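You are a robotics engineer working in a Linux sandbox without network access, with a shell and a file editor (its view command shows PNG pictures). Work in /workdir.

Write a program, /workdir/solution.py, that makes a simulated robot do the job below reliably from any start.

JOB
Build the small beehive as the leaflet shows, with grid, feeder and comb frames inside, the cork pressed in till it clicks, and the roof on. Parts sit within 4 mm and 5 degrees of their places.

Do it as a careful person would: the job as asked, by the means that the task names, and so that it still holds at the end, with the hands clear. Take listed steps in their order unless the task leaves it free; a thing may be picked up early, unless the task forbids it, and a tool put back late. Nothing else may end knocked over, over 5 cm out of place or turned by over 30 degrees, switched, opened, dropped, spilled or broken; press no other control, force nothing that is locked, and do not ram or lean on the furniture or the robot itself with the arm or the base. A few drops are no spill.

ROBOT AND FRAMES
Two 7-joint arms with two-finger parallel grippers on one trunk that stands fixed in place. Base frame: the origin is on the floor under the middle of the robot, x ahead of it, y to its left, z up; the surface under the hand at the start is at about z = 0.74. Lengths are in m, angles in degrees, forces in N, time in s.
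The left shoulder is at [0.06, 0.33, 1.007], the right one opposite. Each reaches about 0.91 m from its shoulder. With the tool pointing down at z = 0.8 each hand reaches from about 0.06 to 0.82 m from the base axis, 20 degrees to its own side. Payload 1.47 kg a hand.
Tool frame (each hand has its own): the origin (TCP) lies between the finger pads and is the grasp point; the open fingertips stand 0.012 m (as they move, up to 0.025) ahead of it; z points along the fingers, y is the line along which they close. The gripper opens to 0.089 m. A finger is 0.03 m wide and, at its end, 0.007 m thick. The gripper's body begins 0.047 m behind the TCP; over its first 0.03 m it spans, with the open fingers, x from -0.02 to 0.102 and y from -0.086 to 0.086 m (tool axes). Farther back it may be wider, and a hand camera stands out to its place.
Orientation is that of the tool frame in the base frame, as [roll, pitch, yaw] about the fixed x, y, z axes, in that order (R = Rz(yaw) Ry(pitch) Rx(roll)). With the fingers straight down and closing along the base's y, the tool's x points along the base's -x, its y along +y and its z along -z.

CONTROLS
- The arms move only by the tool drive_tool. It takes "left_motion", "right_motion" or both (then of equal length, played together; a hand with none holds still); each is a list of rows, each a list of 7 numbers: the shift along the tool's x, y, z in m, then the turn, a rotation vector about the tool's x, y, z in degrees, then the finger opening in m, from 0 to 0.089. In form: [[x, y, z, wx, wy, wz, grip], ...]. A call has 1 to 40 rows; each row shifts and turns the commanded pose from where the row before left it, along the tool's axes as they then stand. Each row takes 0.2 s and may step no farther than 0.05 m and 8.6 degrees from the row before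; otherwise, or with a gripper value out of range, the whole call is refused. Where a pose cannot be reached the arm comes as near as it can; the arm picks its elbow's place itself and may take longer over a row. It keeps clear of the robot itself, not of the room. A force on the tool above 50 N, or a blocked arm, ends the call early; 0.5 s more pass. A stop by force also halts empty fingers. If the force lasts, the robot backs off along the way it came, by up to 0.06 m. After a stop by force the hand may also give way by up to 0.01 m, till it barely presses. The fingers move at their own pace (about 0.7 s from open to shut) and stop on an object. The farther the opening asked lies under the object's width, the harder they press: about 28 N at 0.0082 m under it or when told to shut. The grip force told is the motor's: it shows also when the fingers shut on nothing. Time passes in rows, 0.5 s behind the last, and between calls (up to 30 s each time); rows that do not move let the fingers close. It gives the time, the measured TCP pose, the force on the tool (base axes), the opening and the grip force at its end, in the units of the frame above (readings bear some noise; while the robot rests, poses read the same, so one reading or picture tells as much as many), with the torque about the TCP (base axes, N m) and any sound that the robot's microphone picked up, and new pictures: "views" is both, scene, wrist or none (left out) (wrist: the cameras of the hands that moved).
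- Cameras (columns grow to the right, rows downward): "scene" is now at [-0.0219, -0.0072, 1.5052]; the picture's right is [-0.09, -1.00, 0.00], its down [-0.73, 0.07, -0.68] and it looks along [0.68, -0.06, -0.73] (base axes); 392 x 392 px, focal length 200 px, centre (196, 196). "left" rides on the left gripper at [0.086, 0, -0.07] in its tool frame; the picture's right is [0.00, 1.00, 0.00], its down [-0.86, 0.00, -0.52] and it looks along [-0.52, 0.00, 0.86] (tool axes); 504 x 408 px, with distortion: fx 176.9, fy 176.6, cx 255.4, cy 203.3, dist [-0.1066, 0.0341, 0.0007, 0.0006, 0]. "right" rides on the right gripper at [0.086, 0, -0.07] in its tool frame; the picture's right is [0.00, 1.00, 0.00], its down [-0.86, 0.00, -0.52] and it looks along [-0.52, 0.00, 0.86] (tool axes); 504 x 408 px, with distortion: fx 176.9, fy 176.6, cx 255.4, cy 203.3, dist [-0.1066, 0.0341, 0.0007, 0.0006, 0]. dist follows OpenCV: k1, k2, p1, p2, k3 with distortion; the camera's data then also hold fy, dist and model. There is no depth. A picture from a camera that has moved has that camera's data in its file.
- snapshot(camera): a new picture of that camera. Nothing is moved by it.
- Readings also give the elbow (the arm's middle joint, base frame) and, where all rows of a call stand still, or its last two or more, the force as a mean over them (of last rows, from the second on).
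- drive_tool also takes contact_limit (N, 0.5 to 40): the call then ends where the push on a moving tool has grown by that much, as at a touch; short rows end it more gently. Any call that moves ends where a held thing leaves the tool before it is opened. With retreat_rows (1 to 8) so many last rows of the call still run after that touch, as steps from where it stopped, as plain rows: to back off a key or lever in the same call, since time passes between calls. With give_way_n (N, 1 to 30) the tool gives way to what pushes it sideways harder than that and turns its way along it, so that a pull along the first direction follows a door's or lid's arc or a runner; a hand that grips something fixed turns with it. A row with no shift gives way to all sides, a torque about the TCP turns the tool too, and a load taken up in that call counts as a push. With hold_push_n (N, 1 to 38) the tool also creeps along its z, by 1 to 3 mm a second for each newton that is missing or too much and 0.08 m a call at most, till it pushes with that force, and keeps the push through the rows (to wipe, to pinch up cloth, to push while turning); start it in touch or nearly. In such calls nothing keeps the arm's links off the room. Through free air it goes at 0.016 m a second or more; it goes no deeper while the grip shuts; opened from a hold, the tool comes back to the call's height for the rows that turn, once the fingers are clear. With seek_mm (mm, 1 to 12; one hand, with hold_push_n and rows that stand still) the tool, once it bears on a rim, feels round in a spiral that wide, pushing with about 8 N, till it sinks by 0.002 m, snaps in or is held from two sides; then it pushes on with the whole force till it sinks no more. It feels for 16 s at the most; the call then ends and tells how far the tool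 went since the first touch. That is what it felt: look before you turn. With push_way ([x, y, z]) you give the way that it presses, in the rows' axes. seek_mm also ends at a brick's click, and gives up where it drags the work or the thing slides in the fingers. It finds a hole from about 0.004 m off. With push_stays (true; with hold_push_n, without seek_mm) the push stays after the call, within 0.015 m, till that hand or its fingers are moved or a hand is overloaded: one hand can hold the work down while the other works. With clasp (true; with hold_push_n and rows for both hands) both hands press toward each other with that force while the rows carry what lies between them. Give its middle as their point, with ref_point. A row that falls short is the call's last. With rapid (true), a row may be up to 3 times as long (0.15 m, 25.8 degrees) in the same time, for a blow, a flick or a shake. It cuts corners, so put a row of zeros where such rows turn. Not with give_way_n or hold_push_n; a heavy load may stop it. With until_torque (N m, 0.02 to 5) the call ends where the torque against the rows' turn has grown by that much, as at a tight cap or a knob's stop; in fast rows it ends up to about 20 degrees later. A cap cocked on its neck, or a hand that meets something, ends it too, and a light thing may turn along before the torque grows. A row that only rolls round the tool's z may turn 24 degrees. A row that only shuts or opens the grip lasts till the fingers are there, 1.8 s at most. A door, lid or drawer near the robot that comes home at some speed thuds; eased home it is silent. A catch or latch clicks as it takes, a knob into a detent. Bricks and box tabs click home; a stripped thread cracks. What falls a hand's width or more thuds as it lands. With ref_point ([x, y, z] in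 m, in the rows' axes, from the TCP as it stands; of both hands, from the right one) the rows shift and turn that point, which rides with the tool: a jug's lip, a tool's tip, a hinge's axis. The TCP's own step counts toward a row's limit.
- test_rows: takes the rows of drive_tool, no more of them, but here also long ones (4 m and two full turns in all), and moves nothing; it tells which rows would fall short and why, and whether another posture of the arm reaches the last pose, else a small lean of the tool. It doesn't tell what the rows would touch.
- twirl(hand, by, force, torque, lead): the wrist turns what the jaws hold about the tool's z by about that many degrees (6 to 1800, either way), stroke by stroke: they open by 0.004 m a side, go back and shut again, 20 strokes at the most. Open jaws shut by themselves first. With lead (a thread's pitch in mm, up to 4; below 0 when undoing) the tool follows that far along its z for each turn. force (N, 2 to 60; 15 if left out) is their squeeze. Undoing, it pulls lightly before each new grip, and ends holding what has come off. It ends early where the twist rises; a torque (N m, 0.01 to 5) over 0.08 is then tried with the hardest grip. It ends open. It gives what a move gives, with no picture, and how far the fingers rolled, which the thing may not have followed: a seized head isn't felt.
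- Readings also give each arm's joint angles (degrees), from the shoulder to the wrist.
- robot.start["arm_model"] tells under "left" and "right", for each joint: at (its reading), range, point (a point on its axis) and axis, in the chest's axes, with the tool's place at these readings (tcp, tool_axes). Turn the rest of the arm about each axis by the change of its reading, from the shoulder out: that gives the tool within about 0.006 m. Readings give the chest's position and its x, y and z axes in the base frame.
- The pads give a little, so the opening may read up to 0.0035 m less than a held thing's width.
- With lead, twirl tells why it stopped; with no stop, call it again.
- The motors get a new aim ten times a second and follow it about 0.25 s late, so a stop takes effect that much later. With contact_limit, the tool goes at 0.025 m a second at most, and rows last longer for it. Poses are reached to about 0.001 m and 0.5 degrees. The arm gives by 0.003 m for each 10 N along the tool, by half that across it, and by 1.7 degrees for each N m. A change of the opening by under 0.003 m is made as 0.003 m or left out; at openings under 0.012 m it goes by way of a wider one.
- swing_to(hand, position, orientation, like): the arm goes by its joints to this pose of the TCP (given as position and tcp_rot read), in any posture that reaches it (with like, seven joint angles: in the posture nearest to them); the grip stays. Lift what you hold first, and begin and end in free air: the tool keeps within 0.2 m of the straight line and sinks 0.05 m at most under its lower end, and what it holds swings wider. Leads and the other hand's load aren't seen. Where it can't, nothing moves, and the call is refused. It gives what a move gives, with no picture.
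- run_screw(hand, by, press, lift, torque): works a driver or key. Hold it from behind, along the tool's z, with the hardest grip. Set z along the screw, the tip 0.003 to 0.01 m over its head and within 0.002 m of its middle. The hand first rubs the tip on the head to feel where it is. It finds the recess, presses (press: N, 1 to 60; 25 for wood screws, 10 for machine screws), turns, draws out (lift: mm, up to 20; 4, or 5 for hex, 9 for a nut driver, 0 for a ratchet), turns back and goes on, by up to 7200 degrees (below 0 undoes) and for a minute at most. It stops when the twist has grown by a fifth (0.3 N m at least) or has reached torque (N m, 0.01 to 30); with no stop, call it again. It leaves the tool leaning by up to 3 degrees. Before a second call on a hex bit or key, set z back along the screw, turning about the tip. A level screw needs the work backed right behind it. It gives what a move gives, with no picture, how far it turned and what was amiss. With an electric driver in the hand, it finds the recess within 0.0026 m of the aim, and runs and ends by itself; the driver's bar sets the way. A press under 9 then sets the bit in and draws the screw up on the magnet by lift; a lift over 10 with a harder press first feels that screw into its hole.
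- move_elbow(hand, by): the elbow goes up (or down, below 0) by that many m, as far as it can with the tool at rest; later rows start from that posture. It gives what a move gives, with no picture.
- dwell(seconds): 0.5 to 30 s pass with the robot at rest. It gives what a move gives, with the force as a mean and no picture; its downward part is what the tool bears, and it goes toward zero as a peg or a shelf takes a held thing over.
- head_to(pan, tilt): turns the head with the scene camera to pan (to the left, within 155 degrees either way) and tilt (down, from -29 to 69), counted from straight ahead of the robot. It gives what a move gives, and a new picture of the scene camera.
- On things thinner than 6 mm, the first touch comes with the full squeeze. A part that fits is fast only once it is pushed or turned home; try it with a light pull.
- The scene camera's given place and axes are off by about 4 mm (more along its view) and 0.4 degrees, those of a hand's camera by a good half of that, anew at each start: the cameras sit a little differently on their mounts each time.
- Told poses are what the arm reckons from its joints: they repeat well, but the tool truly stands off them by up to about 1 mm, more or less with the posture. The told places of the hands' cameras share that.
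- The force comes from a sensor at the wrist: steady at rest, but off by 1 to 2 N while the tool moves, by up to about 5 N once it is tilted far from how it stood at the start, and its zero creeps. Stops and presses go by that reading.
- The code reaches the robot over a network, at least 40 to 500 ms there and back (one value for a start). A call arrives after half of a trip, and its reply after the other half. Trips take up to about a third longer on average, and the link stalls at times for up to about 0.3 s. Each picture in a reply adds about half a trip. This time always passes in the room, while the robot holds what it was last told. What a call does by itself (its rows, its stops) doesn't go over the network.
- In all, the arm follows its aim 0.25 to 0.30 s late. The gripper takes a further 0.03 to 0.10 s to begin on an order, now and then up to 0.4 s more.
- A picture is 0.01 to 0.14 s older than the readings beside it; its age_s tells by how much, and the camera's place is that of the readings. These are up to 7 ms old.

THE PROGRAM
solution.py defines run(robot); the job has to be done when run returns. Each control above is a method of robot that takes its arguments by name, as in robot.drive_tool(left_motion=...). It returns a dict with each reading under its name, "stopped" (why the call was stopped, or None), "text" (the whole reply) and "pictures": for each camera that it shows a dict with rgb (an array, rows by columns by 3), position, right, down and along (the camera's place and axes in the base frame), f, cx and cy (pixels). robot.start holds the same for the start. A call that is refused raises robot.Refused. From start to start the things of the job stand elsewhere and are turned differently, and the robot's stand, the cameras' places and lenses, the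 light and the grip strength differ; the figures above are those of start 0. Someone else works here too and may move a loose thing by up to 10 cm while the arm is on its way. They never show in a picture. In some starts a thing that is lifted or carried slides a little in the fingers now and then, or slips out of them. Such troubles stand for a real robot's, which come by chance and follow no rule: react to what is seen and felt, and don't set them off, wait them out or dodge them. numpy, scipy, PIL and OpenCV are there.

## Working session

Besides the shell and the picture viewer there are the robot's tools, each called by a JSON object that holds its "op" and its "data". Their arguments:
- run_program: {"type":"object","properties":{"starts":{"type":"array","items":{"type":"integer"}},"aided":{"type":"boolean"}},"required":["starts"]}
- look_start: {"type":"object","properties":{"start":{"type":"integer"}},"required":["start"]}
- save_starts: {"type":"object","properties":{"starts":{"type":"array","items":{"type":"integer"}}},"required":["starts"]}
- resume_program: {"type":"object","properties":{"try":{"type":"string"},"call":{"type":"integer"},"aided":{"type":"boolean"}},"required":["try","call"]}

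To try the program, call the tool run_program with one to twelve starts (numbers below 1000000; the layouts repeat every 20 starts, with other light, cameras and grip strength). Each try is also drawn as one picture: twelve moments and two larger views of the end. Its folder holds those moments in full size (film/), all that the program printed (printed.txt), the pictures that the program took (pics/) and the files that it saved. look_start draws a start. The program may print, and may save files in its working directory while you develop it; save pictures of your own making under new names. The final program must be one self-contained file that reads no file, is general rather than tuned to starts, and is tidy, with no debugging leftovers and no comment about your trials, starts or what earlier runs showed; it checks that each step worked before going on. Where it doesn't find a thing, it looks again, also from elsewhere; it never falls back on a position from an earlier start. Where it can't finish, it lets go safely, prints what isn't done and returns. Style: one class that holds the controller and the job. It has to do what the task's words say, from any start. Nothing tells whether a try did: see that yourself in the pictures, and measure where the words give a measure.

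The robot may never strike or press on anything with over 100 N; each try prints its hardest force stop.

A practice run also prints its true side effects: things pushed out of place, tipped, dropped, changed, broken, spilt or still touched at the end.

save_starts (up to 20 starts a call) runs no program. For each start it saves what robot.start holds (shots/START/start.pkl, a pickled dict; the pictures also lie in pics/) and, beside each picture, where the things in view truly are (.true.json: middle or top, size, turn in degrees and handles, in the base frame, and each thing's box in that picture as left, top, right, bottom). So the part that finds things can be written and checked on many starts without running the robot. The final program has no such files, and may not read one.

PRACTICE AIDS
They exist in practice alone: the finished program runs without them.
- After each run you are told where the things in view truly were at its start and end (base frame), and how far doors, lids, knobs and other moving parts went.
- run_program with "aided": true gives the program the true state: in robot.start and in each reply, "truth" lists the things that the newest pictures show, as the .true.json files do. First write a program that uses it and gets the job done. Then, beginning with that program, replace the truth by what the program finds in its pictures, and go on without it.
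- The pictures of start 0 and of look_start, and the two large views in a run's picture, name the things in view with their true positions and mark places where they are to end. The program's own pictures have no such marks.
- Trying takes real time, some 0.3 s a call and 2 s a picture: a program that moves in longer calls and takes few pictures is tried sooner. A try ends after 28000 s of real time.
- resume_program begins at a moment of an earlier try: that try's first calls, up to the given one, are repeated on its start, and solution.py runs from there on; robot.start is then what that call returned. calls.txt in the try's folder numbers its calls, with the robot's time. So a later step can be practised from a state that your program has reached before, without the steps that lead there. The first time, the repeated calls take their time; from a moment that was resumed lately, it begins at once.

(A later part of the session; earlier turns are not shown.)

```bash
cd /workdir; cat src/p3_plan.py
```

```text
# ------------------------------------------------------------------------------------- planning

UPPER_ARM, FOREARM, WRIST_OFFSET, WRIST_TO_TCP = 0.2977, 0.3512, 0.076, 0.247
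UP = np.array([0.0, 0.0, 1.0])
REACH_MARGIN = 0.006
CRUISE = 1.06
CAMERA = shift(0.086, 0, -0.07) @ turn("y", -31.1)
TABLE_TOP = shift(z=TABLE), np.array([[[0.0, 1.3], [-1.0, 1.0], [-0.1, 0.0]]])

# Where each part may be held: the middle of the grip, the way the fingers close (degrees about
# the part's z, from its y), the width there and how far the fingertips go past that middle.
HOLDS = {
    "yellow wall": [((x, 0, 72), 0, 8, 18) for x in (-70, -45, -20, 0, 65)],
    "blue wall": [((x, 0, 72), 0, 8, 18) for x in (-70, -45, -20, 0, 65)],
    "white wall": [((x, 0, 72), 0, 8, 18) for x in (-36, -18, 0, 18, 36)],
    "grid": [((x, 0, 72), 0, 6, 18) for x in (-36, -18, 0, 18, 36)],
    "frame": [((x, 0, 78), 0, 16, 24) for x in (-44, -22, 0, 22, 44)],
    "feeder": [((0, 0, 70), 0, 8, depth) for depth in (18, 6)],
    "gate": [((0, y, 57), 90, 18, depth) for y, depth in ((-15, 8), (-19, 7), (-22, 5))]
    + [((0, 0, z), 90, 44, depth) for z in (24, 33, 42, 49, 55) for depth in (3, 5, 8)]
    + [((x, 0, z), 0, 3.6, 9) for x in (-12, 12) for z in (14, 28)],
    "cover": [((0, 0, 18), way, 22, depth) for way in (0, 90) for depth in (7.5, 4)],
    "cork": [((0, 0, 17), way, 29, depth) for way in range(0, 180, 30) for depth in (5, 2)],
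    "roof": [((0, 0, 61), 0, 18, depth) for depth in (8, 4)],
    "hive": [((x, y, 124), 0, 26, 10) for x in (-102, 102) for y in (-62, 62)],
    "rack": [((-110, 92, 52), 0, 12, 12)],
}
# The turns about its upright axis that leave a part as it is.
TWINS = {"white wall": (0, 180), "grid": (0, 180), "frame": (0, 180), "feeder": (0, 180),
         "roof": (0, 180), "cork": range(0, 360, 60)}
# How high over its place a part meets each narrow opening on its way down.
ENTRIES = {"yellow wall": [120], "blue wall": [120], "white wall": [120], "grid": [90],
           "feeder": [90], "frame": [84, 10], "gate": [40], "cover": [30], "cork": [8],
           "roof": [42]}

Grip = collections.namedtuple("Grip", "hand pose width lean")
Plan = collections.namedtuple("Plan", "cost grips place")


def shoulder(hand):
    return np.array([0.06, 0.33 * SIDE[hand], 1.007])


def dot(first, second):
    return (first * second).sum(-1, keepdims=True)


def angle_about(axis, first, second):
    return np.arctan2(dot(np.cross(first, second), axis), dot(first, second))


def posture(hand, tools):
    """The elbow-up arm for each tool pose: joint angles, reach to spare, elbow and wrist."""
    axis = tools[..., :3, 2]
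    hub = forearm = tools[..., :3, 3] - WRIST_TO_TCP * axis - shoulder(hand)
    for _ in range(3):
        hinge = unit(np.cross(forearm, axis))
        wrist = hub - WRIST_OFFSET * np.cross(axis, hinge)
        span, ahead = length(wrist)[..., None], unit(wrist * [1, 1, 0])
        upper, lower = (np.arccos(wrist[..., 2:] / span) + sign * np.arccos(
            np.clip((near ** 2 + span ** 2 - far ** 2) / (2 * near * span), -1, 1))
            for sign, near, far in ((-1, UPPER_ARM, FOREARM), (1, FOREARM, UPPER_ARM)))
        elbow = UPPER_ARM * (ahead * np.sin(upper) + UP * np.cos(upper))
        upper, lower = upper - np.radians(10.16), lower + np.radians(12.75)
        forearm = ahead * np.sin(lower) + UP * np.cos(lower)
    joints = np.concatenate([
        angle_about(UP, np.array([1, 0, 0]), ahead), upper, 0 * upper, lower - upper,
        angle_about(forearm, np.cross(UP, ahead), hinge), angle_about(hinge, forearm, axis),
        angle_about(axis, np.cross(axis, hinge), tools[..., :3, 0])], axis=-1)
    joints[..., ::2] *= -SIDE[hand]
    return {"joints": np.degrees(joints), "spare": UPPER_ARM + FOREARM - span[..., 0],
            "elbow": elbow + shoulder(hand), "wrist": wrist + shoulder(hand)}


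def strain(hand, tools):
    """How awkward each tool pose is for the arm; infinite where it is out of reach."""
    arm = posture(hand, tools)
    _, _, _, elbow, twist, bend, roll = np.abs(np.moveaxis(arm["joints"], -1, 0))
    cost = (np.maximum(0.03 - arm["spare"], 0) * 15 + np.maximum(roll - 150, 0) / 25
            + np.maximum(30 - bend, 0) / 20)
    possible = ((arm["spare"] > REACH_MARGIN) & (elbow < 170) & (twist < 130) & (bend > 10)
                & (bend < 150) & (roll < 173))
    return np.where(possible, cost, np.inf)


def tilt(poses):
    """The angle of each tool pose from straight down, in degrees."""
    return np.degrees(np.arccos(np.clip(-poses[..., 2, 2], -1, 1)))


def within_reach(hand, tools):
    """The tool poses, drawn in toward the shoulder where the arm is too short for them."""
    tools = tools.copy()
    for _ in range(4):
        arm = posture(hand, tools)
        outward = unit((arm["wrist"] - shoulder(hand)) * [1, 1, 0])
        tools[..., :3, 3] -= outward * np.maximum(REACH_MARGIN - arm["spare"], 0)[..., None]
    return tools


def climb(hand, tools, count=10):
    """The way from each tool pose up to cruising height."""
    rise = np.maximum(CRUISE - tools[..., 2, 3], 0)
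    poses = np.repeat(tools[None], count + 1, axis=0)
    poses[..., 2, 3] += np.multiply.outer(np.linspace(0, 1, count + 1) ** 1.3, rise)
    poses[1:] = within_reach(hand, poses[1:])
    return poses


def hover(name, place):
    """Where a part waits over its place; the gate keeps off the wall that it runs on."""
    return place @ spot(0, -10 * (name == "gate"), ENTRIES[kind(name)][0] + 8)


@functools.lru_cache(None)
def grip_choices(name):
    """Tool poses in a part's frame that hold it, with their widths and costs."""
    poses, widths, costs = [], [], []
    for point, way, width, depth in HOLDS[name]:
        tools = np.array([spot(*point, way + flip) @ turn("y", angle)
                          @ shift(z=depth * MM - fingertip(width * MM))
                          for flip in (0, 180) for angle in np.arange(0, 360, 7.5)])
        tools = tools[gap(tools, hand_boxes((width + 3) * MM), np.eye(4),
                          model(name)["cores"]) > 1 * MM]
        poses.extend(tools)
        widths.extend([width * MM] * len(tools))
        costs.extend([(point[0] / 60) ** 2 - depth / 20] * len(tools))
    return np.array(poses), np.array(widths), np.array(costs) - min(costs)


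def access(hand, name, pose, bodies, start, lean=0):
    """For each grip, the cost of holding a part at `pose`, of moving it straight between there
    and `start`, and of climbing from `start`."""
    grips, widths, costs = grip_choices(kind(name))
    tools, starts = (at @ grips @ turn("x", lean) for at in (pose, start))
    costs = costs + (tilt(tools) / 30) ** 2 + abs(lean) + np.maximum(strain(hand, tools),
                                                                     strain(hand, starts))
    costs[tilt(tools) > 62] = np.inf
    for width in set(widths[costs < np.inf]):
        chosen = (costs < np.inf) & (widths == width)
        way = climb(hand, starts[chosen], 6)
        hand_room = clearance(np.concatenate([tools[None, chosen], way[:4]]),
                              hand_boxes(width + 6 * MM), bodies + [TABLE_TOP])
        hand_room = hand_room.reshape(5, -1).min(0)
        part_room = clearance(way[1:5] @ inverse(grips[chosen]), model(name)["cores"], bodies)
        costs[chosen] += np.where((hand_room > 1 * MM) & (part_room.reshape(4, -1).min(0) > 0),
                                  np.maximum(1 - hand_room / (8 * MM), 0), np.inf)
    return costs


def plan_move(name, poses, place):
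    """The easiest way to bring a part to `place` on the hive, with one hand or with both."""
    bodies = opaque({other: pose for other, pose in poses.items() if other != name})
    grips, widths, _ = grip_choices(kind(name))
    leans, picks, puts = (0, 3, -3), {}, {}
    places = [place @ turn("z", twin) for twin in TWINS.get(kind(name), [0])]
    for hand in HANDS:
        picks[hand] = np.array([access(hand, name, poses[name], bodies,
                                       shift(z=0.015) @ poses[name], lean) for lean in leans])
        puts[hand] = np.array([access(hand, name, poses["hive"] @ twin, bodies,
                                      poses["hive"] @ hover(name, twin)) for twin in places])

    def plan(cost, *legs):
        lean = leans[picks[legs[0][0]][:, legs[0][1]].argmin()]
        return Plan(cost, [Grip(hand, grips[index], widths[index], 0 if leg else lean)
                           for leg, (hand, index) in enumerate(legs)],
                    places[puts[legs[-1][0]][:, legs[-1][1]].argmin()])

    best = Plan(np.inf, [], place)
    for hand in HANDS:
        costs = picks[hand].min(0) + puts[hand].min(0)
        if costs.min() < best.cost:
            best = plan(costs.min(), (hand, costs.argmin()))
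    apart = np.degrees(np.arccos(np.clip(grips[:, :3, 2] @ grips[:, :3, 2].T, -1, 1)))
    for hand in HANDS:
        costs = picks[hand].min(0)[:, None] + puts[OTHER[hand]].min(0) + 4
        costs[(apart < 30) | (apart > 150)] = np.inf
        for first, second in zip(*np.unravel_index(np.argsort(costs, None)[:3000], costs.shape)):
            if costs[first, second] >= best.cost:
                break
            room = gap(grips[first], hand_boxes(widths[first] + 0.012),
                       grips[second], hand_boxes(widths[second] + 0.012))[0]
            if room > 3 * MM:
                best = plan(costs[first, second], (hand, first), (OTHER[hand], second))
    return best


def meeting(giver, taker):
    """Where a part is held for a hand-over: each hand points in and down from its own side."""
    axes = {grip.hand: grip.pose[:3, 2] for grip in (giver, taker)}
    left, up = unit(axes["right"] - axes["left"]), -unit(axes["right"] + axes["left"])
    pose = shift(0.42, 0, CRUISE - 0.01)
    pose[:3, :3] = [np.cross(left, up), left, up]
    return pose @ shift(*-giver.pose[:3, 3])


def arm_gap(hand, tools, other_tool):
    """For each tool pose, how far the middle line of that arm stays from the other arm's."""
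    def line(side, poses):
        arm, shares = posture(side, poses), np.linspace(0, 1, 6)[:, None, None]
        return np.concatenate([arm["wrist"] + shares * (end - arm["wrist"]) for end in (
            arm["elbow"], (poses @ shift(z=-0.15))[:, :3, 3])])

    return length(line(hand, tools)[:, None] - line(OTHER[hand], other_tool[None])).min((0, 1))


def viewpoints(hand, name, poses, other_tool, other_opening):
    """Free tool poses from which a hand's camera sees most of a thing, the best first."""
    tools = np.array([shift(*middle(name, poses[name])) @ turn("z", bearing)
                      @ turn("y", 180 - slope) @ shift(z=-away) @ turn("z", roll)
                      @ inverse(CAMERA) for bearing in range(0, 360, 20) for slope in (40, 55, 70)
                      for away in (0.2, 0.25, 0.31) for roll in (0, 40, -40, 80, -80)])
    costs = strain(hand, tools) + (tilt(tools) / 70) ** 2
    tools, costs = tools[costs < 1.5], costs[costs < 1.5]
    other = [(other_tool, hand_boxes(other_opening))]
    way = climb(hand, tools, 2)
    room = clearance(way, hand_boxes(WIDE_OPEN), opaque(poses) + other + [TABLE_TOP])
    free = room.reshape(3, -1).min(0) > 0.035
    for drop in (-0.05, 0, 0.06, 0.12):
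        lowered = shift(z=-drop) @ other_tool
        free &= np.minimum(arm_gap(hand, tools, lowered), arm_gap(hand, way[-1], other_tool)) > 0.18
        free &= clearance(tools, hand_boxes(WIDE_OPEN), [(lowered, other[0][1])]) > 0.035
    points, normals, _, _ = model(name)["skin"]
    points, normals = apply(poses[name], points + MM * normals), normals @ poses[name][:3, :3].T
    first_sight = unit((other_tool @ CAMERA)[:3, 3] - points.mean(0))
    merits = []
    for tool in tools[free]:
        eye = (tool @ CAMERA)[:3, 3]
        facing = np.maximum(dot(unit(eye - points), normals)[:, 0], 0) / length(eye - points)
        shown = ~hidden(eye, points, opaque(poses) + other + [(tool, hand_boxes(WIDE_OPEN)[:-2])])
        merits.append(facing[shown].sum() * length(np.cross(unit(eye - points.mean(0)), first_sight)))
    return tools[free][np.argsort(-np.array(merits) / (1 + costs[free]))]
```

```bash
cd /workdir; cat src/p4_job.py; cat dev/hook.py dev/build.sh dev/ed.py
```

```text
# ------------------------------------------------------------------------------------------ job

# Places (x, y, yaw) from which the left hand looks over the table; the right one mirrors them.
LOOKOUTS = (((0.42, 0.40, -45), (0.60, 0.36, -135), (0.58, 0.05, 135), (0.42, 0.02, 20)),
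            ((0.34, 0.10, 60), (0.52, 0.22, 90), (0.66, 0.22, 180), (0.52, 0.52, -90)))
# The parts, already built in, that guide a part to its place.
GUIDES = {"grid": ["yellow wall", "blue wall"], "frame": ["yellow wall", "blue wall"],
          "gate": ["yellow wall"], "cork": ["cover"]}
# Shifts (mm, along and across the part) for one try after another at going in.
FEELERS = ((0, 0), (0, 0), (0, 0.9), (0, -0.9), (1.2, 0), (-1.2, 0), (1, 1.5), (-1, -1.5),
           (-1, 1.5), (1, -1.5))
SURE = 0.45


class Setback(Exception):
    """A step has not worked; the part is looked for anew and the step is done again."""


class HiveBuilder:
    def __init__(self, robot):
        self.robot = robot
        self.reading = robot.start
        self.opening = dict.fromkeys(HANDS, WIDE_OPEN)
        self.mounts = {camera: np.eye(4) for camera in (*HANDS, "scene")}
        self.poses = {}
        self.held = {}
        self.built = []

    # ---- moving

    def tool(self, hand):
        return (shift(*self.reading[f"{hand}_position"])
                @ turn("xyz", self.reading[f"{hand}_tcp_rot"]))

    def width(self, hand):
        return self.reading[f"{hand}_grip_width"]

    def call(self, control, **arguments):
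        try:
            self.reading = {**self.reading, **getattr(self.robot, control)(**arguments)}
        except self.robot.Refused as refusal:
            raise Setback(f"{control} was refused: {refusal}") from refusal
        for hand, (name, in_hand, _) in self.held.items():
            self.poses[name] = self.tool(hand) @ in_hand
        for hand, (name, _, width) in list(self.held.items()):
            if self.width(hand) < width / 2:
                del self.held[hand]
                raise Setback(f"the {name} has left the fingers")

    def drive(self, hand, poses, **options):
        """Takes the tool through the poses; tells whether it got to the last one."""
        steps = [inverse(first) @ second for first, second in zip([self.tool(hand), *poses], poses)]
        rows = [np.r_[step[:3, 3], Rotation.from_matrix(step[:3, :3]).as_rotvec(degrees=True),
                      self.opening[hand]].round(6).tolist() for step in steps]
        for first in range(0, len(rows), 40):
            self.call("drive_tool", **{f"{hand}_motion": rows[first:first + 40]}, **options)
            if self.reading["stopped"] or distance(self.tool(hand), poses[:first + 40][-1]) > 0.006:
                return False
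        return True

    def move(self, hand, goal, step=0.02, **options):
        if not self.drive(hand, between(self.tool(hand), goal, step), **options):
            raise Setback(f"the {hand} hand was held up")

    def set_fingers(self, hand, opening):
        self.opening[hand] = float(np.clip(opening, 0, WIDE_OPEN))
        self.drive(hand, [self.tool(hand)])

    def rise(self, hand):
        """Up to cruising height, where an empty hand opens to clear its camera's view."""
        if self.tool(hand)[2, 3] < CRUISE - 0.02:
            if not self.drive(hand, climb(hand, self.tool(hand))[1:]):
                raise Setback(f"the {hand} hand cannot rise")
        if hand not in self.held and self.opening[hand] < WIDE_OPEN:
            self.set_fingers(hand, WIDE_OPEN)

    def swing(self, hand, goal):
        angles = Rotation.from_matrix(goal[:3, :3]).as_euler("xyz", degrees=True)
        self.call("swing_to", hand=hand, position=goal[:3, 3].tolist(), orientation=angles.tolist(),
                  like=np.clip(posture(hand, goal)["joints"], -174, 174).tolist())
        if distance(self.tool(hand), goal) > 0.01:
            raise Setback(f"the {hand} arm was held up")

    def travel(self, hand, goal):
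        """Up, across at cruising height, and down."""
        way = climb(hand, goal)[::-1]
        self.rise(hand)
        self.swing(hand, way[0])
        if distance(way[0], goal) > MM and not self.drive(hand, way[1:]):
            raise Setback(f"the {hand} hand was held up")

    def park(self, hand):
        """Takes a hand out to its own side, without turning its wrist."""
        roll = np.clip(self.reading[f"{hand}_joint angles"][6], -140, 140)
        goal = pointing_down(0.3, 0.52 * SIDE[hand], CRUISE, (38 + roll) * SIDE[hand])
        if distance(self.tool(hand), goal) > 0.02:
            self.travel(hand, goal)

    # ---- looking

    def look(self, *cameras):
        views = []
        for camera in cameras:
            self.call("snapshot", camera=camera)
            hands = [(self.tool(hand), hand_boxes(self.width(hand))[:-2 if hand == camera else None])
                     for hand in HANDS]
            views.append(make_view(camera, self.reading["pictures"][camera], hands))
            views[-1]["pose"] = views[-1]["pose"] @ self.mounts[camera]
        return views

    def look_round(self, lookouts):
        for hand in HANDS:
            self.park(hand)
        self.call("head_to", pan=0, tilt=52)
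        views = self.look("scene")
        for hand in HANDS:
            for x, y, yaw in lookouts:
                self.swing(hand, pointing_down(x, y * SIDE[hand], 1.0, yaw * SIDE[hand]))
                views += self.look(hand)
            self.park(hand)
        return views

    def watch(self, hand, name):
        """Brings a free hand's camera to bear on a thing; tells whether there was room for it."""
        other = OTHER[hand]
        for goal in viewpoints(hand, name, self.poses, self.tool(other), self.width(other))[:12:3]:
            try:
                self.travel(hand, goal)
                return True
            except Setback as setback:
                if not setback.__cause__:
                    raise
        return False

    def freedom(self, name):
        """The things that move as one with this one, and how far off they may be."""
        pose = self.poses[name]
        for hand, (part, _, _) in self.held.items():
            if part == name:
                return [name], self.tool(hand), spread((4, 1.5, 4), (0.4, 5, 0.7))
        if name == "hive":
            return ["hive", *self.built], pose, spread((4, 4, 0), (0, 0, 2))
        if pose[2, 2] > 0.99999:
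            return [name], pose, spread((4, 4, 0), (0, 0, 3))
        return [name], shift(*middle(name, pose)), spread(4, 5)

    def measure(self, names, views, loose=None, spans=(8, 6, 4, 3, 2, 2)):
        """Refines the poses of things; gives the names of those that the views bear out."""
        loose = loose or [self.freedom(name) for name in names]
        cameras = {view["camera"]: spread(0.7, 0.12) for view in views}
        cameras[views[0]["camera"]] = spread(0.1, 0.03)
        poses, slack = fit_edges(views, self.poses, loose, cameras, spans)
        views = [{**view, "pose": view["pose"] @ slack[view["camera"]]} for view in views]
        seen = [name for name in names if (agreement(views, name, poses) or 0) > SURE]
        for name, (group, _, _) in zip(names, loose):
            if name in seen:
                self.poses.update({member: poses[member] for member in group})
        for hand, (name, _, width) in self.held.items():
            self.held[hand] = name, inverse(self.tool(hand)) @ self.poses[name], width
        return seen

    def follow_slide(self, hand, views):
        """Finds roughly how far a held part has slid or turned between the fingers."""
        name, tool = self.held[hand][0], self.tool(hand)
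        fits = [fit_edges(views, {**self.poses, name: shift(z=-slide * MM) @ tool @ turn("y", angle)
                                  @ self.held[hand][1]}, [self.freedom(name)], {}, (6, 4, 2))[0]
                for slide in (0, 6, 12, 18) for angle in (0, -7, 7)]
        best = max(fits, key=lambda poses: agreement(views, name, poses) or 0)
        self.poses[name] = best[name]

    def find(self, name, views, near=None):
        """Seeks a thing standing upright, and failing that in any position."""
        for upright in (False,) if name == "gate" else (True, False):
            score, pose = search(views, name, self.poses, upright, near)
            if score > SURE:
                self.poses[name] = pose
                return True
        return False

    def calibrate(self, views):
        """Finds how the cameras truly sit, from how things stand in many views."""
        loose = [self.freedom(name) for name in self.poses if name not in ("leaflet", "gate")]
        self.poses, corrections = fit_edges(
            views, self.poses, loose, dict.fromkeys(self.mounts, spread(3, 0.4)), (8, 6, 4, 3, 2, 2))
        for camera, correction in corrections.items():
            self.mounts[camera] = self.mounts[camera] @ correction
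        for view in views:
            view["pose"] = view["pose"] @ corrections[view["camera"]]

    def survey(self):
        for lookouts in LOOKOUTS:
            views = self.look_round(lookouts)
            if self.find("hive", views):
                self.calibrate(views)
            if "rack" not in self.poses and self.find("panels", views):
                rack = self.poses["rack"] = self.poses.pop("panels")
                self.poses.update({name: rack @ spot(x, y, 15) for name, (x, y) in SLOTS.items()})
            for name in ("leaflet", "roof", "cover", "feeder", "cork", "gate"):
                self.find(name, views)
            self.calibrate(views)
            if all(name in self.poses for name in ("hive", "rack", "leaflet")):
                return
        raise Setback("the hive floor, the rack or the leaflet is not to be seen")

    # ---- handling

    def take(self, name, grip):
        """Closes a hand on a part, which stands free or is held by the other hand."""
        hand, planned = grip.hand, self.poses[name]
        cameras = [*self.held, hand]

        def aim(back):
            return self.poses[name] @ grip.pose @ turn("x", grip.lean) @ shift(z=-back)

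        def check(views):
            if not self.measure([name], views):
                raise Setback(f"the {name} is not where it was")
            if not self.held and (distance(planned @ grip.pose, aim(0)) > 0.012
                                  or angle_between(planned, self.poses[name]) > 12):
                raise Setback(f"the {name} has moved")

        self.travel(hand, aim(0.11) if self.held else within_reach(hand, shift(z=0.07) @ aim(0.05)))
        views = self.look(*cameras)
        for holder in self.held:
            self.follow_slide(holder, views)
        check(views)
        self.set_fingers(hand, grip.width + 0.01)
        self.move(hand, within_reach(hand, aim(0.05)), step=0.01)
        check(self.look(*cameras))
        self.move(hand, aim(0), contact_limit=6)
        self.set_fingers(hand, 0)
        if not -0.004 < self.width(hand) - grip.width < 0.002:
            raise Setback(f"the fingers have missed the {name}")
        self.held[hand] = name, inverse(grip.pose), self.width(hand)

    def let_go(self, hand, back):
        """Opens the fingers a little and draws them off along `back`."""
        self.held.pop(hand, None)
        self.set_fingers(hand, self.width(hand) + 0.008)
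        self.move(hand, shift(*back) @ self.tool(hand), step=0.008)

    def pick_up(self, name, grip):
        self.take(name, grip)
        self.move(grip.hand, shift(z=0.015) @ self.tool(grip.hand), contact_limit=15)
        self.rise(grip.hand)

    def hand_over(self, name, giver, taker):
        self.travel(giver.hand, meeting(giver, taker) @ giver.pose)
        self.take(name, taker)
        self.let_go(giver.hand, -0.11 * self.tool(giver.hand)[:3, 2])
        self.park(giver.hand)

    def seat(self, name, place):
        """Where a part has to go, given how the parts that guide it truly stand."""
        hive = self.poses["hive"]
        points = [apply(inverse(hive) @ self.poses[guide], np.array([place[0, 3], 0, 0.04]))
                  - apply(PLACES[guide], np.array([place[0, 3], 0, 0.04]))
                  for guide in GUIDES.get(kind(name), [])] or [np.zeros(3)]
        skew = np.degrees((points[0][0] - points[-1][0]) / 0.124)
        return hive @ shift(*np.mean(points, axis=0)[:2]) @ place @ turn("z", skew)

    def sight(self, name, cameras):
        """Measures a part, the hive and the parts that guide it."""
        views = self.look(*cameras)
        for hand in self.held:
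            self.follow_slide(hand, views)
        if len(self.measure([name, "hive"], views)) < 2:
            raise Setback(f"the {name} or the hive is not where it should be")
        guides = GUIDES.get(kind(name))
        if guides:
            loose = [([guide], self.poses[guide], spread((1, 0.5, 0), (0.2, 0, 0.2)))
                     for guide in guides]
            loose += [(["hive"], self.poses["hive"], spread(0, 0)), self.freedom(name)]
            self.measure([*guides, "hive", name], views, loose, (3, 2, 2))

    def lower(self, hand, name, seat):
        """Lets a part down till it touches, slowly at each opening; gives the height left."""
        height = (self.poses[name][2, 3] - seat[2, 3]) / MM
        heights = []
        while height > -2.5:
            height -= np.clip(min(abs(height - mark) for mark in [0, *ENTRIES[kind(name)]]) - 2, 1, 5)
            heights.append(height * MM)
        self.drive(hand, [shift(z=height) @ seat @ inverse(self.held[hand][1])
                          for height in heights], contact_limit=4)
        return self.poses[name][2, 3] - seat[2, 3]

    def carry(self, hand, pose):
        """Brings the held part to a pose nearby, unless it touches something first."""
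        self.drive(hand, between(self.tool(hand), pose @ inverse(self.held[hand][1]), 0.005),
                   contact_limit=5)

    def put_in(self, name, hand, place):
        waiting = shift(z=0.02) @ hover(name, self.seat(name, place))
        self.travel(hand, within_reach(hand, waiting @ inverse(self.held[hand][1])))
        cameras = [hand, OTHER[hand] if self.watch(OTHER[hand], name) else "scene"]
        height = (ENTRIES[kind(name)][0] + 4) * MM
        for along, across in FEELERS:
            self.sight(name, cameras)
            seat = self.seat(name, place) @ spot(along, across, 0)
            self.carry(hand, shift(z=height + 3 * MM) @ seat)
            self.carry(hand, shift(z=height) @ seat)
            height = self.lower(hand, name, seat)
            if name == "cork":
                self.drive(hand, [self.tool(hand)] * 10, hold_push_n=37, seek_mm=3)
                break
            if height < 2 * MM:
                break
            height += 3 * MM
            self.move(hand, shift(z=0.008) @ self.tool(hand))
        else:
            raise Setback(f"the {name} does not go in")
        self.let_go(hand, 0.05 * UP)
        self.measure([name, "hive"], self.look(*cameras), [
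            ([name], self.poses[name], spread((2, 1, 3), (0.3, 2, 0.5))), self.freedom("hive")],
            (3, 3, 2, 2))
        self.park(OTHER[hand])

    def in_place(self, name, place):
        return any(distance(self.poses[name], goal) < 3 * MM
                   and (name == "cork" or angle_between(self.poses[name], goal) < 4)
                   for goal in (self.poses["hive"] @ place @ turn("z", twin)
                                for twin in TWINS.get(kind(name), [0])))

    def recover(self, name):
        """Clears the hands after a setback and looks for the part anew."""
        for hand in HANDS:
            if hand not in self.held and not self.opening[hand]:
                self.set_fingers(hand, self.width(hand) + 0.008)
        for hand in sorted(HANDS, key=lambda side: side in self.held):
            self.park(hand)
        if not self.held:
            for lookouts in LOOKOUTS:
                if self.find(name, self.look_round(lookouts)):
                    return
            raise Setback(f"the {name} is not to be seen")

    def install(self, step):
        for _ in range(3):
            if not self.held:
                plans = {name: plan_move(name, self.poses, PLACES[step]) for name in self.poses
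                         if kind(name) == kind(step) and name not in self.built}
                name = min(plans, key=lambda part: plans[part].cost)
                _, grips, place = plans[name]
                if not grips:
                    raise Setback(f"there is no way to move the {name}")
            try:
                if not self.held:
                    self.park(OTHER[grips[0].hand])
                    self.pick_up(name, grips[0])
                if grips[-1].hand not in self.held:
                    self.hand_over(name, *grips)
                self.put_in(name, grips[-1].hand, place)
                self.in_place(name, place)
                self.built.append(name)
                return
            except Setback as setback:
                print(setback)
                self.recover(name)
        raise Setback(f"the {step} could not be built in")

    def run(self):
        try:
            self.survey()
            for step in list(PLACES)[len(self.built):]:
                self.install(step)
        except Setback as setback:
            print(setback)


def run(robot):
    HiveBuilder(robot).run()


# ===== dev logging =====
import pickle, time, traceback, os
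np.set_printoptions(suppress=True,linewidth=200)
_LOG=open('log.txt','w'); _N=[0]; _T=[0.0]; _B=[None]; _M=[0]
def log(*a): _LOG.write(f'[{_N[0]} {_T[0]:.0f}s] '+' '.join(str(x) for x in a)+'\n'); _LOG.flush()
def p6(T): return '('+' '.join(f'{v:.1f}' for v in np.r_[T[:3,3]*1000,Rotation.from_matrix(T[:3,:3]).as_rotvec(degrees=True)])+')'
def _wrap(name,after=None,before=None):
    if not hasattr(HiveBuilder,name): return
    f=getattr(HiveBuilder,name)
    def g(self,*a,**k):
        _B[0]=self
        c=before(self,*a,**k) if before else None
        r=f(self,*a,**k)
        if after: after(self,r,c,*a,**k)
        return r
    setattr(HiveBuilder,name,g)
class _Robot:
    def __init__(s,r): s._r=r; s.start=r.start; s.Refused=r.Refused
    def __getattr__(s,n):
        def f(**k):
            _N[0]+=1
            try: r=getattr(s._r,n)(**k)
            except s.Refused as e: log('REFUSED',n,e); raise
            _T[0]=r.get('time_s',_T[0])
            h=k.get('hand') or ('left' if 'left_motion' in k else 'right' if 'right_motion' in k else None)
            odd=[l for l in r['text'].split('\n') if l and not l.startswith(('left_','right_','chest','head pan','time_s','left joints allow','right joints allow'))]
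            if h: log('   .',n[:5],h[0],len(k.get(h+'_motion',[])),{a:b for a,b in k.items() if np.isscalar(b) and a!='hand'} or '',r[h+'_position'],'F',r[h+'_force'],'M',r[h+'_moment'],'w',r[h+'_grip_width'])
            if r['stopped'] or (odd and n not in('snapshot','head_to')): log('   . !' if len(odd)==1 and 'as much as was asked' in odd[0] else '  !',' / '.join(odd).replace('; the commanded pose now lies on the row\'s line, as far along as the tool got','')[:500],[x for x in r if x not in s.start and not x.startswith(('left','right','stopped'))])
            _X['last']=r
            return r
        return f
_X={}
def _pack(views): return [{**{k:v for k,v in w.items() if k not in('likeness','image')},'image':np.clip(w['image']+.5,0,255).astype(np.uint8)} for w in views]
def _state(s): return {k:__import__('copy').deepcopy(v) for k,v in vars(s).items() if k not in('robot','reading')}
_ag=agreement; _S={}
def agreement(views,name,poses):
    r=_ag(views,name,poses); _S[name]=r; return r
def _m_after(s,r,c,names,views,*a,**k):
    _M[0]+=1
    pickle.dump({'views':_pack(views),'before':c,'after':_state(s),'names':names,'reading':{k:v for k,v in s.reading.items() if k!='pictures'},'args':(a,k)},open(f'm{_M[0]:03d}.pkl','wb'))
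    log(f' m{_M[0]}',''.join(v['camera'][0] for v in views),*[f'| {n} {_S.get(n) or 0:.2f} {p6(inverse(c["poses"][n])@s.poses[n])}' for n in names])
_wrap('measure',_m_after,lambda s,*a,**k:_state(s))
def _f_after(s,r,c,name,views,*a,**k):
    if _X.get('fv') is not views:
        _X['fv']=views; _M[0]+=1; pickle.dump({'views':_pack(views),'before':c,'after':_state(s),'names':[name],'args':(a,k),'reading':{k:v for k,v in s.reading.items() if k!='pictures'}},open(f'm{_M[0]:03d}.pkl','wb'))
    log(f' find m{_M[0]}',name,r,p6(s.poses[name]@shift(*model(name)['middle'])) if r else '',f'{_ag(views,name,s.poses) or 0:.2f}' if r else '')
_wrap('find',_f_after,lambda s,*a,**k:_state(s))
_wrap('calibrate',lambda s,r,c,v:log(' mounts',*[p6(m) for m in s.mounts.values()]))
_wrap('lower',lambda s,r,c,h,n,seat,*a,**k:log(' lower',n,'from',c,'to',p6(inverse(seat)@s.poses[n]),'F',s.reading[h+'_force']),lambda s,h,n,seat,*a,**k:p6(inverse(seat)@s.poses[n]))
_wrap('in_place',lambda s,r,c,n,place:log('INPLACE',n,r,p6(inverse(s.poses['hive']@place)@s.poses[n])) if distance(s.poses['hive']@place,s.poses[n])<0.05 else 0)
_wrap('take',lambda s,r,c,n,g:log(' took',n,'w',s.width(g.hand),'force',s.reading[g.hand+'_grasp_force']))
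def _step(s,step,*a):
    log('STEP',step,'cpu',round(time.process_time())); pickle.dump(_state(s),open(f'state{_N[0]}.pkl','wb'))
_wrap('install',None,_step)
_pm=plan_move
def plan_move(name,poses,place,*a,**k):
    p=_pm(name,poses,place,*a,**k); log(' plan',name,f'{p.cost:.1f}',*[f'{g.hand} w{g.width*1000:.0f} lean{g.lean} {p6(g.pose)}' for g in p.grips]); return p
_si=Setback.__init__
def _sinit(self,*a): _si(self,*a); log('SETBACK',*a)
Setback.__init__=_sinit
RESUME=None
def run(robot):
    b=HiveBuilder(_Robot(robot))
    if RESUME:
        vars(b).update(pickle.loads(RESUME)); HiveBuilder.survey=lambda s:None
    try: b.run()
    except Exception: log(traceback.format_exc()); print(traceback.format_exc()[-600:])
    log('END',b.built,'cpu',round(time.process_time()))
#!/bin/bash
# build.sh dev [statefile] | final
cd /workdir
python3 - "$@" <<'P'
import sys,glob
s='\n\n'.join(open(f).read() for f in sorted(glob.glob('src/p*.py')))
if sys.argv[1]=='dev':
    s+=open('dev/hook.py').read()
    if len(sys.argv)>2: s+='\nRESUME=%r\n'%open(sys.argv[2],'rb').read()
compile(s,'solution.py','exec')
open('solution.py','w').write(s); print(len(s.split('\n')),'lines')
P
"""tiny edit helper: sub(file, old, new)"""
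import re
def path(f): 
    import glob
    return glob.glob(f'/workdir/src/p{f}*.py')[0] if isinstance(f,int) else f
def sub(f,old,new):
    p=path(f); s=open(p).read()
    assert s.count(old)==1,(s.count(old),old)
    open(p,'w').write(s.replace(old,new))
def fun(f,name,new):
    """replace a function or method by name"""
    p=path(f); L=open(p).read().split('\n')
    i=[k for k,l in enumerate(L) if re.match(rf'\s{{0,4}}def {name}\(',l)]; assert len(i)==1,(name,i); i=i[0]
    ind=len(L[i])-len(L[i].lstrip()); j=i+1
    while j<len(L) and (not L[j].strip() or len(L[j])-len(L[j].lstrip())>ind): j+=1
    if new:
        while not L[j-1].strip(): j-=1
    open(p,'w').write('\n'.join(L[:i]+(new.strip('\n').split('\n') if new else [])+L[j:]))
```

```bash
cd /workdir; tail -40 runs/010_start6/log.txt | cut -c1-330; ls runs/010_start6 | head -80; cat dev/tr.py dev/mv.py dev/t4.py dev/t5.py
```

```text
[175 698s]    . drive r 10  [0.5724, -0.1153, 1.06] F [-0.6, -0.1, 0.0] M [-0.02, -0.08, -0.03] w 0.0883
[176 702s]    . swing r 0  [0.3001, -0.5199, 1.0593] F [-0.6, -0.1, 0.2] M [0.01, -0.07, 0.01] w 0.0883
[176 702s] INPLACE frame 3 True (1.6 0.8 2.0 -0.3 0.1 -0.4)
[176 702s] STEP gate cpu 15
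[176 702s]  plan gate 4.4 left w44 lean0 (0.0 14.3 47.9 85.5 85.5 -57.1) right w18 lean0 (-0.0 -24.6 76.8 -123.4 123.4 8.1)
[177 706s]    . drive l 10  [0.5497, 0.0031, 1.0594] F [0.1, -0.5, 0.6] M [0.1, 0.04, 0.0] w 0.0232
[178 708s]    . drive l 1  [0.5498, 0.003, 1.0597] F [-0.1, -0.2, 1.0] M [0.06, 0.01, -0.01] w 0.0888
[179 710s]    . swing l 0  [0.6118, 0.4404, 1.0596] F [0.0, -0.6, 0.8] M [0.11, 0.0, -0.01] w 0.0888
[180 714s]    . drive l 10  [0.6102, 0.4426, 0.8933] F [0.2, -0.3, 1.0] M [0.07, 0.04, 0.0] w 0.0888
[181 714s]  m35 l | gate 1.00 (1.2 -0.7 -0.2 -1.4 0.1 -0.9)
[182 715s]    . drive l 1  [0.6102, 0.4425, 0.8932] F [0.2, -0.3, 1.0] M [0.07, 0.05, 0.0] w 0.0541
[183 717s]    . drive l 8  [0.6092, 0.4386, 0.8229] F [0.0, -0.7, 0.8] M [0.12, 0.02, 0.0] w 0.0541
[184 717s]  m36 l | gate 1.00 (0.0 1.0 0.5 2.7 0.0 -0.3)
[185 720s]    . drive l 3 {'contact_limit': 6} [0.6076, 0.4434, 0.7729] F [0.0, -0.3, 0.7] M [0.08, 0.01, -0.01] w 0.0541
[186 722s]    . drive l 1  [0.6076, 0.4427, 0.7727] F [0.1, -0.5, 0.7] M [0.1, 0.03, -0.01] w 0.0439
[186 722s]  took gate w 0.0439 force 27.6
[187 723s]    . drive l 1 {'contact_limit': 15} [0.6078, 0.4426, 0.7875] F [-0.1, -0.5, 0.7] M [0.09, 0.01, -0.01] w 0.0439
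[188 726s]    . drive l 10  [0.6076, 0.4431, 1.06] F [0.1, -0.4, 0.5] M [0.09, 0.04, -0.01] w 0.0439
[189 728s]    . swing l 0  [0.5725, 0.2002, 1.0621] F [0.0, -2.3, 1.4] M [0.22, -0.06, -0.09] w 0.0
[189 728s]   ! heard: thud / stopped (left hand): the held thing left the tool; the commanded pose is now the measured one ['heard']
[189 728s] SETBACK the gate has left the fingers
[190 729s]    . drive l 1  [0.5729, 0.2031, 1.0622] F [0.3, -0.5, 1.3] M [0.07, -0.02, -0.03] w 0.008
[191 731s]    . drive l 1  [0.5729, 0.2031, 1.0622] F [0.2, -0.5, 1.4] M [0.06, -0.03, -0.02] w 0.0888
[192 735s]    . swing l 0  [0.3, 0.5201, 1.0595] F [0.1, -0.6, 0.8] M [0.1, 0.04, -0.01] w 0.0888
[195 743s]    . swing l 0  [0.4201, 0.3996, 1.0002] F [-0.2, -0.7, 0.9] M [0.12, -0.02, -0.01] w 0.0888
[197 745s]    . swing l 0  [0.6001, 0.3601, 1.0003] F [-0.1, -0.7, 1.3] M [0.13, 0.0, 0.01] w 0.0888
[199 747s]    . swing l 0  [0.5797, 0.0497, 0.9998] F [0.0, -0.1, 0.9] M [0.03, 0.03, 0.0] w 0.0888
[201 750s]    . swing l 0  [0.4201, 0.0198, 1.0001] F [0.0, -0.6, 1.0] M [0.1, 0.02, 0.0] w 0.0888
[203 753s]    . drive l 10  [0.4197, 0.0204, 1.06] F [-0.1, -0.7, 0.5] M [0.12, 0.0, -0.01] w 0.0888
[204 757s]    . swing l 0  [0.2996, 0.5203, 1.0604] F [0.1, -0.7, 0.8] M [0.12, 0.03, -0.01] w 0.0888
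[205 762s]    . swing r 0  [0.4199, -0.4002, 1.0001] F [-0.5, 0.1, 0.3] M [-0.01, -0.06, -0.01] w 0.0883
[207 765s]    . swing r 0  [0.6003, -0.3595, 0.9993] F [-0.6, 0.1, 0.2] M [-0.01, -0.08, 0.0] w 0.0883
[209 767s]    . swing r 0  [0.5799, -0.049, 1.0001] F [-0.7, 0.2, 0.2] M [-0.01, -0.1, 0.0] w 0.0883
[211 770s]    . swing r 0  [0.4194, -0.0196, 0.9995] F [-0.5, 0.4, 0.2] M [-0.05, -0.06, 0.0] w 0.0883
[213 773s]    . drive r 10  [0.4199, -0.0202, 1.0605] F [-0.8, 0.3, -0.2] M [-0.04, -0.1, -0.01] w 0.0883
[214 777s]    . swing r 0  [0.3002, -0.5202, 1.0595] F [-0.7, -0.1, 0.2] M [0.02, -0.08, 0.0] w 0.0883
[214 777s]  find m37 gate True (498.2 71.2 765.6 -49.9 -93.4 53.5) 0.91
[214 777s]  plan gate inf
[214 777s] SETBACK there is no way to move the gate
[214 777s] END ['yellow wall', 'blue wall', 'white wall 1', 'white wall 2', 'grid', 'feeder', 'frame 1', 'frame 2', 'frame 3'] cpu 22
calls.txt
film
film.png
log.txt
m001.pkl
m002.pkl
m003.pkl
m004.pkl
m005.pkl
m006.pkl
m007.pkl
m008.pkl
m009.pkl
m010.pkl
m011.pkl
m012.pkl
m013.pkl
m014.pkl
m015.pkl
m016.pkl
m017.pkl
m018.pkl
m019.pkl
m020.pkl
m021.pkl
m022.pkl
m023.pkl
m024.pkl
m025.pkl
m026.pkl
m027.pkl
m028.pkl
m029.pkl
m030.pkl
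m031.pkl
m032.pkl
m033.pkl
m034.pkl
m035.pkl
m036.pkl
m037.pkl
pics
printed.txt
solution.py
state0.pkl
state110.pkl
state137.pkl
state176.pkl
state59.pkl
"""dev helpers: load the sources, truth poses"""
import sys,glob,json,pickle,time
sys.path.insert(0,'/workdir/dev')
import vis
for f in sorted(glob.glob('/workdir/src/p*.py')): exec(compile(open(f).read(),f,'exec'))
NAMES={'hive floor':'hive','yellow hive wall':'yellow wall','blue hive wall':'blue wall','white hive wall':'white wall','red queen grid':'grid','comb frame':'frame','green entrance gate':'gate','bee feeder':'feeder','inner cover':'cover','hive roof':'roof','cork':'cork','panel board':'rack','leaflet':'leaflet'}
def truth_poses(things):
    out={};seen=set();cnt={}
    for t in things:
        k=(t['name'],tuple(t['centre']))
        if k in seen or t['name'] not in NAMES: continue
        seen.add(k); n=NAMES[t['name']]
        if n in('white wall','frame'): cnt[n]=cnt.get(n,0)+1; n+=f' {cnt[n]}'
        R=turn('z',t['yaw'])
        if n=='leaflet': R=R@shift(0,-0.018,0)@turn('x',-30)
        if n=='gate':
            if t['tilt'] in(90,83): continue
            R=R@turn('x',t['tilt'])
        out[n]=shift(*t['centre'])@R@shift(*-model(n)['middle'])
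    return out
def shot(s):
    d=pickle.load(open(f'/workdir/shots/{s}/start.pkl','rb'))
    th=sum([json.load(open(f'/workdir/shots/{s}/pics/000_{c}.true.json'))['things'] for c in('scene','right','left')],[])
    tools={}
    for h in HANDS:
        T=shift(*d[h+'_position']); T[:3,:3]=Rotation.from_euler('xyz',d[h+'_tcp_rot'],degrees=True).as_matrix(); tools[h]=T
    V=[make_view(c,p,[(tools[h],hand_boxes(0.089)[:-2] if h==c else hand_boxes(0.089)) for h in HANDS]) for c,p in d['pictures'].items()]
    return V,truth_poses(th)
def overlay(v,poses,f=2,names=None,crop=None):
    im=vis.up(np.clip(v['image'],0,255).astype(np.uint8),f); pts=[]
    for n in names or poses:
        e=visible_edges(v,n,poses); u=project(v,apply(poses[n],e[:,0])); pts+=list(u)
        for a in u:
            x,y=np.round((a+0.5)*f-0.5).astype(int); im[y:y+1+(f>2),x:x+1+(f>2)]=(255,0,255)
    if crop:
        c=((np.min(pts,0)+np.max(pts,0))/2*f).astype(int) if pts else np.array([250*f,200*f]); w,h=crop; x=np.clip(c[0]-w//2,0,im.shape[1]-w); y=np.clip(c[1]-h//2,0,im.shape[0]-h); im=im[y:y+h,x:x+w]
    return im if v['camera']=='scene' else im[::-1,::-1]
def p6(T): return np.round(np.r_[T[:3,3]*1000,Rotation.from_matrix(T[:3,:3]).as_rotvec(degrees=True)],1)
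np.set_printoptions(suppress=True,linewidth=170)
def pic_view(p):
    c=p['cam']; W=p.get('widths',{h:0.089 for h in HANDS})
    return make_view(c,p,[(p['tools'][h],hand_boxes(W[h])[:-2] if h==c else hand_boxes(W[h])) for h in HANDS])
def survey(run,n=9):
    P=vis.load(run)[:n]
    return [pic_view(p) for p in P],truth_poses(sum([p['truth'] or [] for p in P],[]))
def mload(run,i):
    d=pickle.load(open(glob.glob(f'/workdir/runs/{run}/m{int(i):03d}.pkl')[0],'rb'))
    for v in d['views']: v['image']=v['image'].astype(np.float32)
    return d
class _R: start={}; Refused=Exception
def builder(d,which='before'):
    import copy
    b=HiveBuilder(_R); vars(b).update(copy.deepcopy(d[which])); b.reading=d['reading']; return b
"""mv.py run i j ... : overlays of logged measurements -> view/a.png"""
from tr import *
import os
ims=[]; f=int(os.environ.get('F',2)); raw=os.environ.get('RAW')
for i in sys.argv[2:]:
    d=mload(sys.argv[1],i); P=d['after']['poses']
    for v in d['views'][-int(os.environ.get('N',2)):]:
        if raw: im=v['image'].astype(np.uint8); im=im if v['camera']=='scene' else im[::-1,::-1]; ims.append(cv2.resize(im,(504,408))); continue
        im=overlay(v,P,f,[n for n in d['names'] if n in P])
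        n=d['names'][0]; u=project(v,middle(n,P[n])[None])[0] if n in P else np.array([250,200])
        if v['camera']!='scene': u=np.array([504,408])-u
        w,h=700,560; x=int(np.clip(u[0]*f-w/2,0,im.shape[1]-w)); y=int(np.clip(u[1]*f-h/2,0,im.shape[0]-h)); ims.append(im[y:y+h,x:x+w])
vis.save('a',vis.grid(ims,min(len(ims),3 if raw else 2)))
from tr import *
GATES={4:([799.7,185.1,755.2],[-85.2,-89.3,-115.4]),9:([691.8,347.4,754.2],[-79.3,-84.6,-109.1]),11:([729.6,61.5,752.7],[103.5,-12.2,-92.5]),19:([640.4,221.4,744.5],[66.5,-3,-9.7])}
def world(s):
    th=sum([json.load(open(f'/workdir/shots/{s}/pics/000_{c}.true.json'))['things'] for c in('scene','right','left')],[])
    T=truth_poses(th); T['rack']=T['grid']@inverse(spot(-74,-66,15)); T['rack'][2,3]=TABLE
    T.update({k:T['rack']@spot(*v,15) for k,v in SLOTS.items()})
    if s in GATES: T['gate']=nudge([*np.array(GATES[s][0])*MM,*np.radians(GATES[s][1])])@shift(*-model('gate')['middle'])
    return T
if __name__=='__main__':
  for s in map(int,sys.argv[1:]):
    T=world(s); t0=time.time(); line=f'{s}: '; left=list(PLACES)
    if s==2: T.update({k:shift(-0.035)@T[k] for k in ['hive','rack','gate',*SLOTS]})
    for slot,place in PLACES.items():
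        c=[n for n in left if kind(n)==kind(slot) and n in T]
        if not c: continue
        pl={n:plan_move(n,T,place) for n in c}; n=min(pl,key=lambda n:pl[n].cost); p=pl[n]; left.remove(n)
        line+=f'{n[:2]}{n[-1]} {p.cost:.1f} '+'>'.join(f'{g.hand[0]}{tilt(at@g.pose):.0f}'+(f'w{g.width*1000:.0f}' if n=='gate' else '')+('L' if g.lean else '') for g,at in zip(p.grips,(T[n],T['hive']@p.place)))+'|'
        T[n]=T['hive']@p.place
    print(line,round(time.time()-t0),flush=True)
from t4 import *
def why(T,n,place=None):
    place=PLACES[n] if place is None else place
    B=opaque({k:v for k,v in T.items() if k!=n}); G,W,_=grip_choices(kind(n))
    for h in HANDS:
        a=np.min([access(h,n,T[n],B,shift(z=.015)@T[n],l) for l in(0,3,-3)],0); b=access(h,n,T['hive']@place,B,T['hive']@hover(n,place))
        print('  ',h,'pick',{round(w*1000):round(a[W==w].min(),1) for w in set(W)},'put',round(b.min(),1))
    print('   near',{k:round(float(clearance(T[n],model(n)['cores'],opaque({k:v}))[0])*1000) for k,v in T.items() if k!=n and clearance(T[n],model(n)['cores'],opaque({k:v}))[0]<0.04},p6(T[n]))
if __name__=='__main__':
  for s,n in ((2,'blue wall'),(2,'gate'),(5,'cork'),(8,'gate'),(11,'gate'),(12,'gate'),(19,'gate')):
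    T=world(s)
    if s==2: T['hive']=shift(-0.04)@T['hive']
    for k in PLACES:
        if k==n: break
        T[k]=T['hive']@PLACES[k]
    print(s,n); why(T,n)
```

View /workdir/start0/pics/000_scene.png

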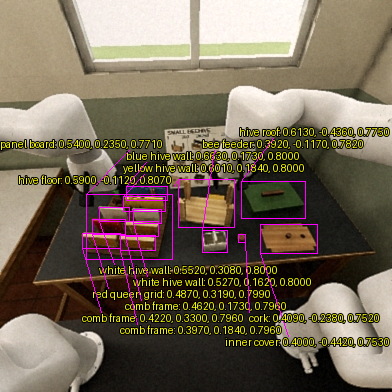

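```bash
cd /workdir/dev; export OMP_NUM_THREADS=1 OPENBLAS_NUM_THREADS=1; N=1 python3 mv.py 010_start6 35 36; sed -n 170,195p ../runs/010_start6/calls.txt | cut -c1-200; grep -n 'swing' ../runs/010_start6/calls.txt | tail -20 | cut -c1-250
```

```text
170 346.4 s drive_tool
171 349.3 s swing_to
172 353.1 s drive_tool
173 353.1 s snapshot
174 353.2 s snapshot
175 354.4 s drive_tool
176 355.2 s drive_tool
177 361.8 s drive_tool
178 363.0 s drive_tool
179 364.9 s drive_tool
180 365.9 s drive_tool
181 366.0 s snapshot
182 366.1 s snapshot
183 369.5 s drive_tool
184 372.2 s swing_to
185 375.3 s drive_tool
186 379.2 s swing_to
187 378.2 s drive_tool
188 383.0 s swing_to
189 385.7 s swing_to
190 388.3 s drive_tool
191 388.4 s snapshot
192 389.9 s drive_tool
193 391.9 s drive_tool
194 391.9 s snapshot
195 395.4 s drive_tool
309:309 607.4 s swing_to
311:311 614.6 s swing_to
323:323 638.0 s swing_to
326:326 644.6 s swing_to
336:336 660.6 s swing_to
338:338 667.9 s swing_to
362:362 702.2 s swing_to
365:365 710.3 s swing_to
375:375 728.4 s swing_to
378:378 735.0 s swing_to
381:381 742.8 s swing_to
383:383 745.2 s swing_to
385:385 747.2 s swing_to
387:387 750.1 s swing_to
390:390 757.1 s swing_to
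391:391 762.4 s swing_to
393:393 765.0 s swing_to
395:395 767.1 s swing_to
397:397 770.0 s swing_to
400:400 777.0 s swing_to
```

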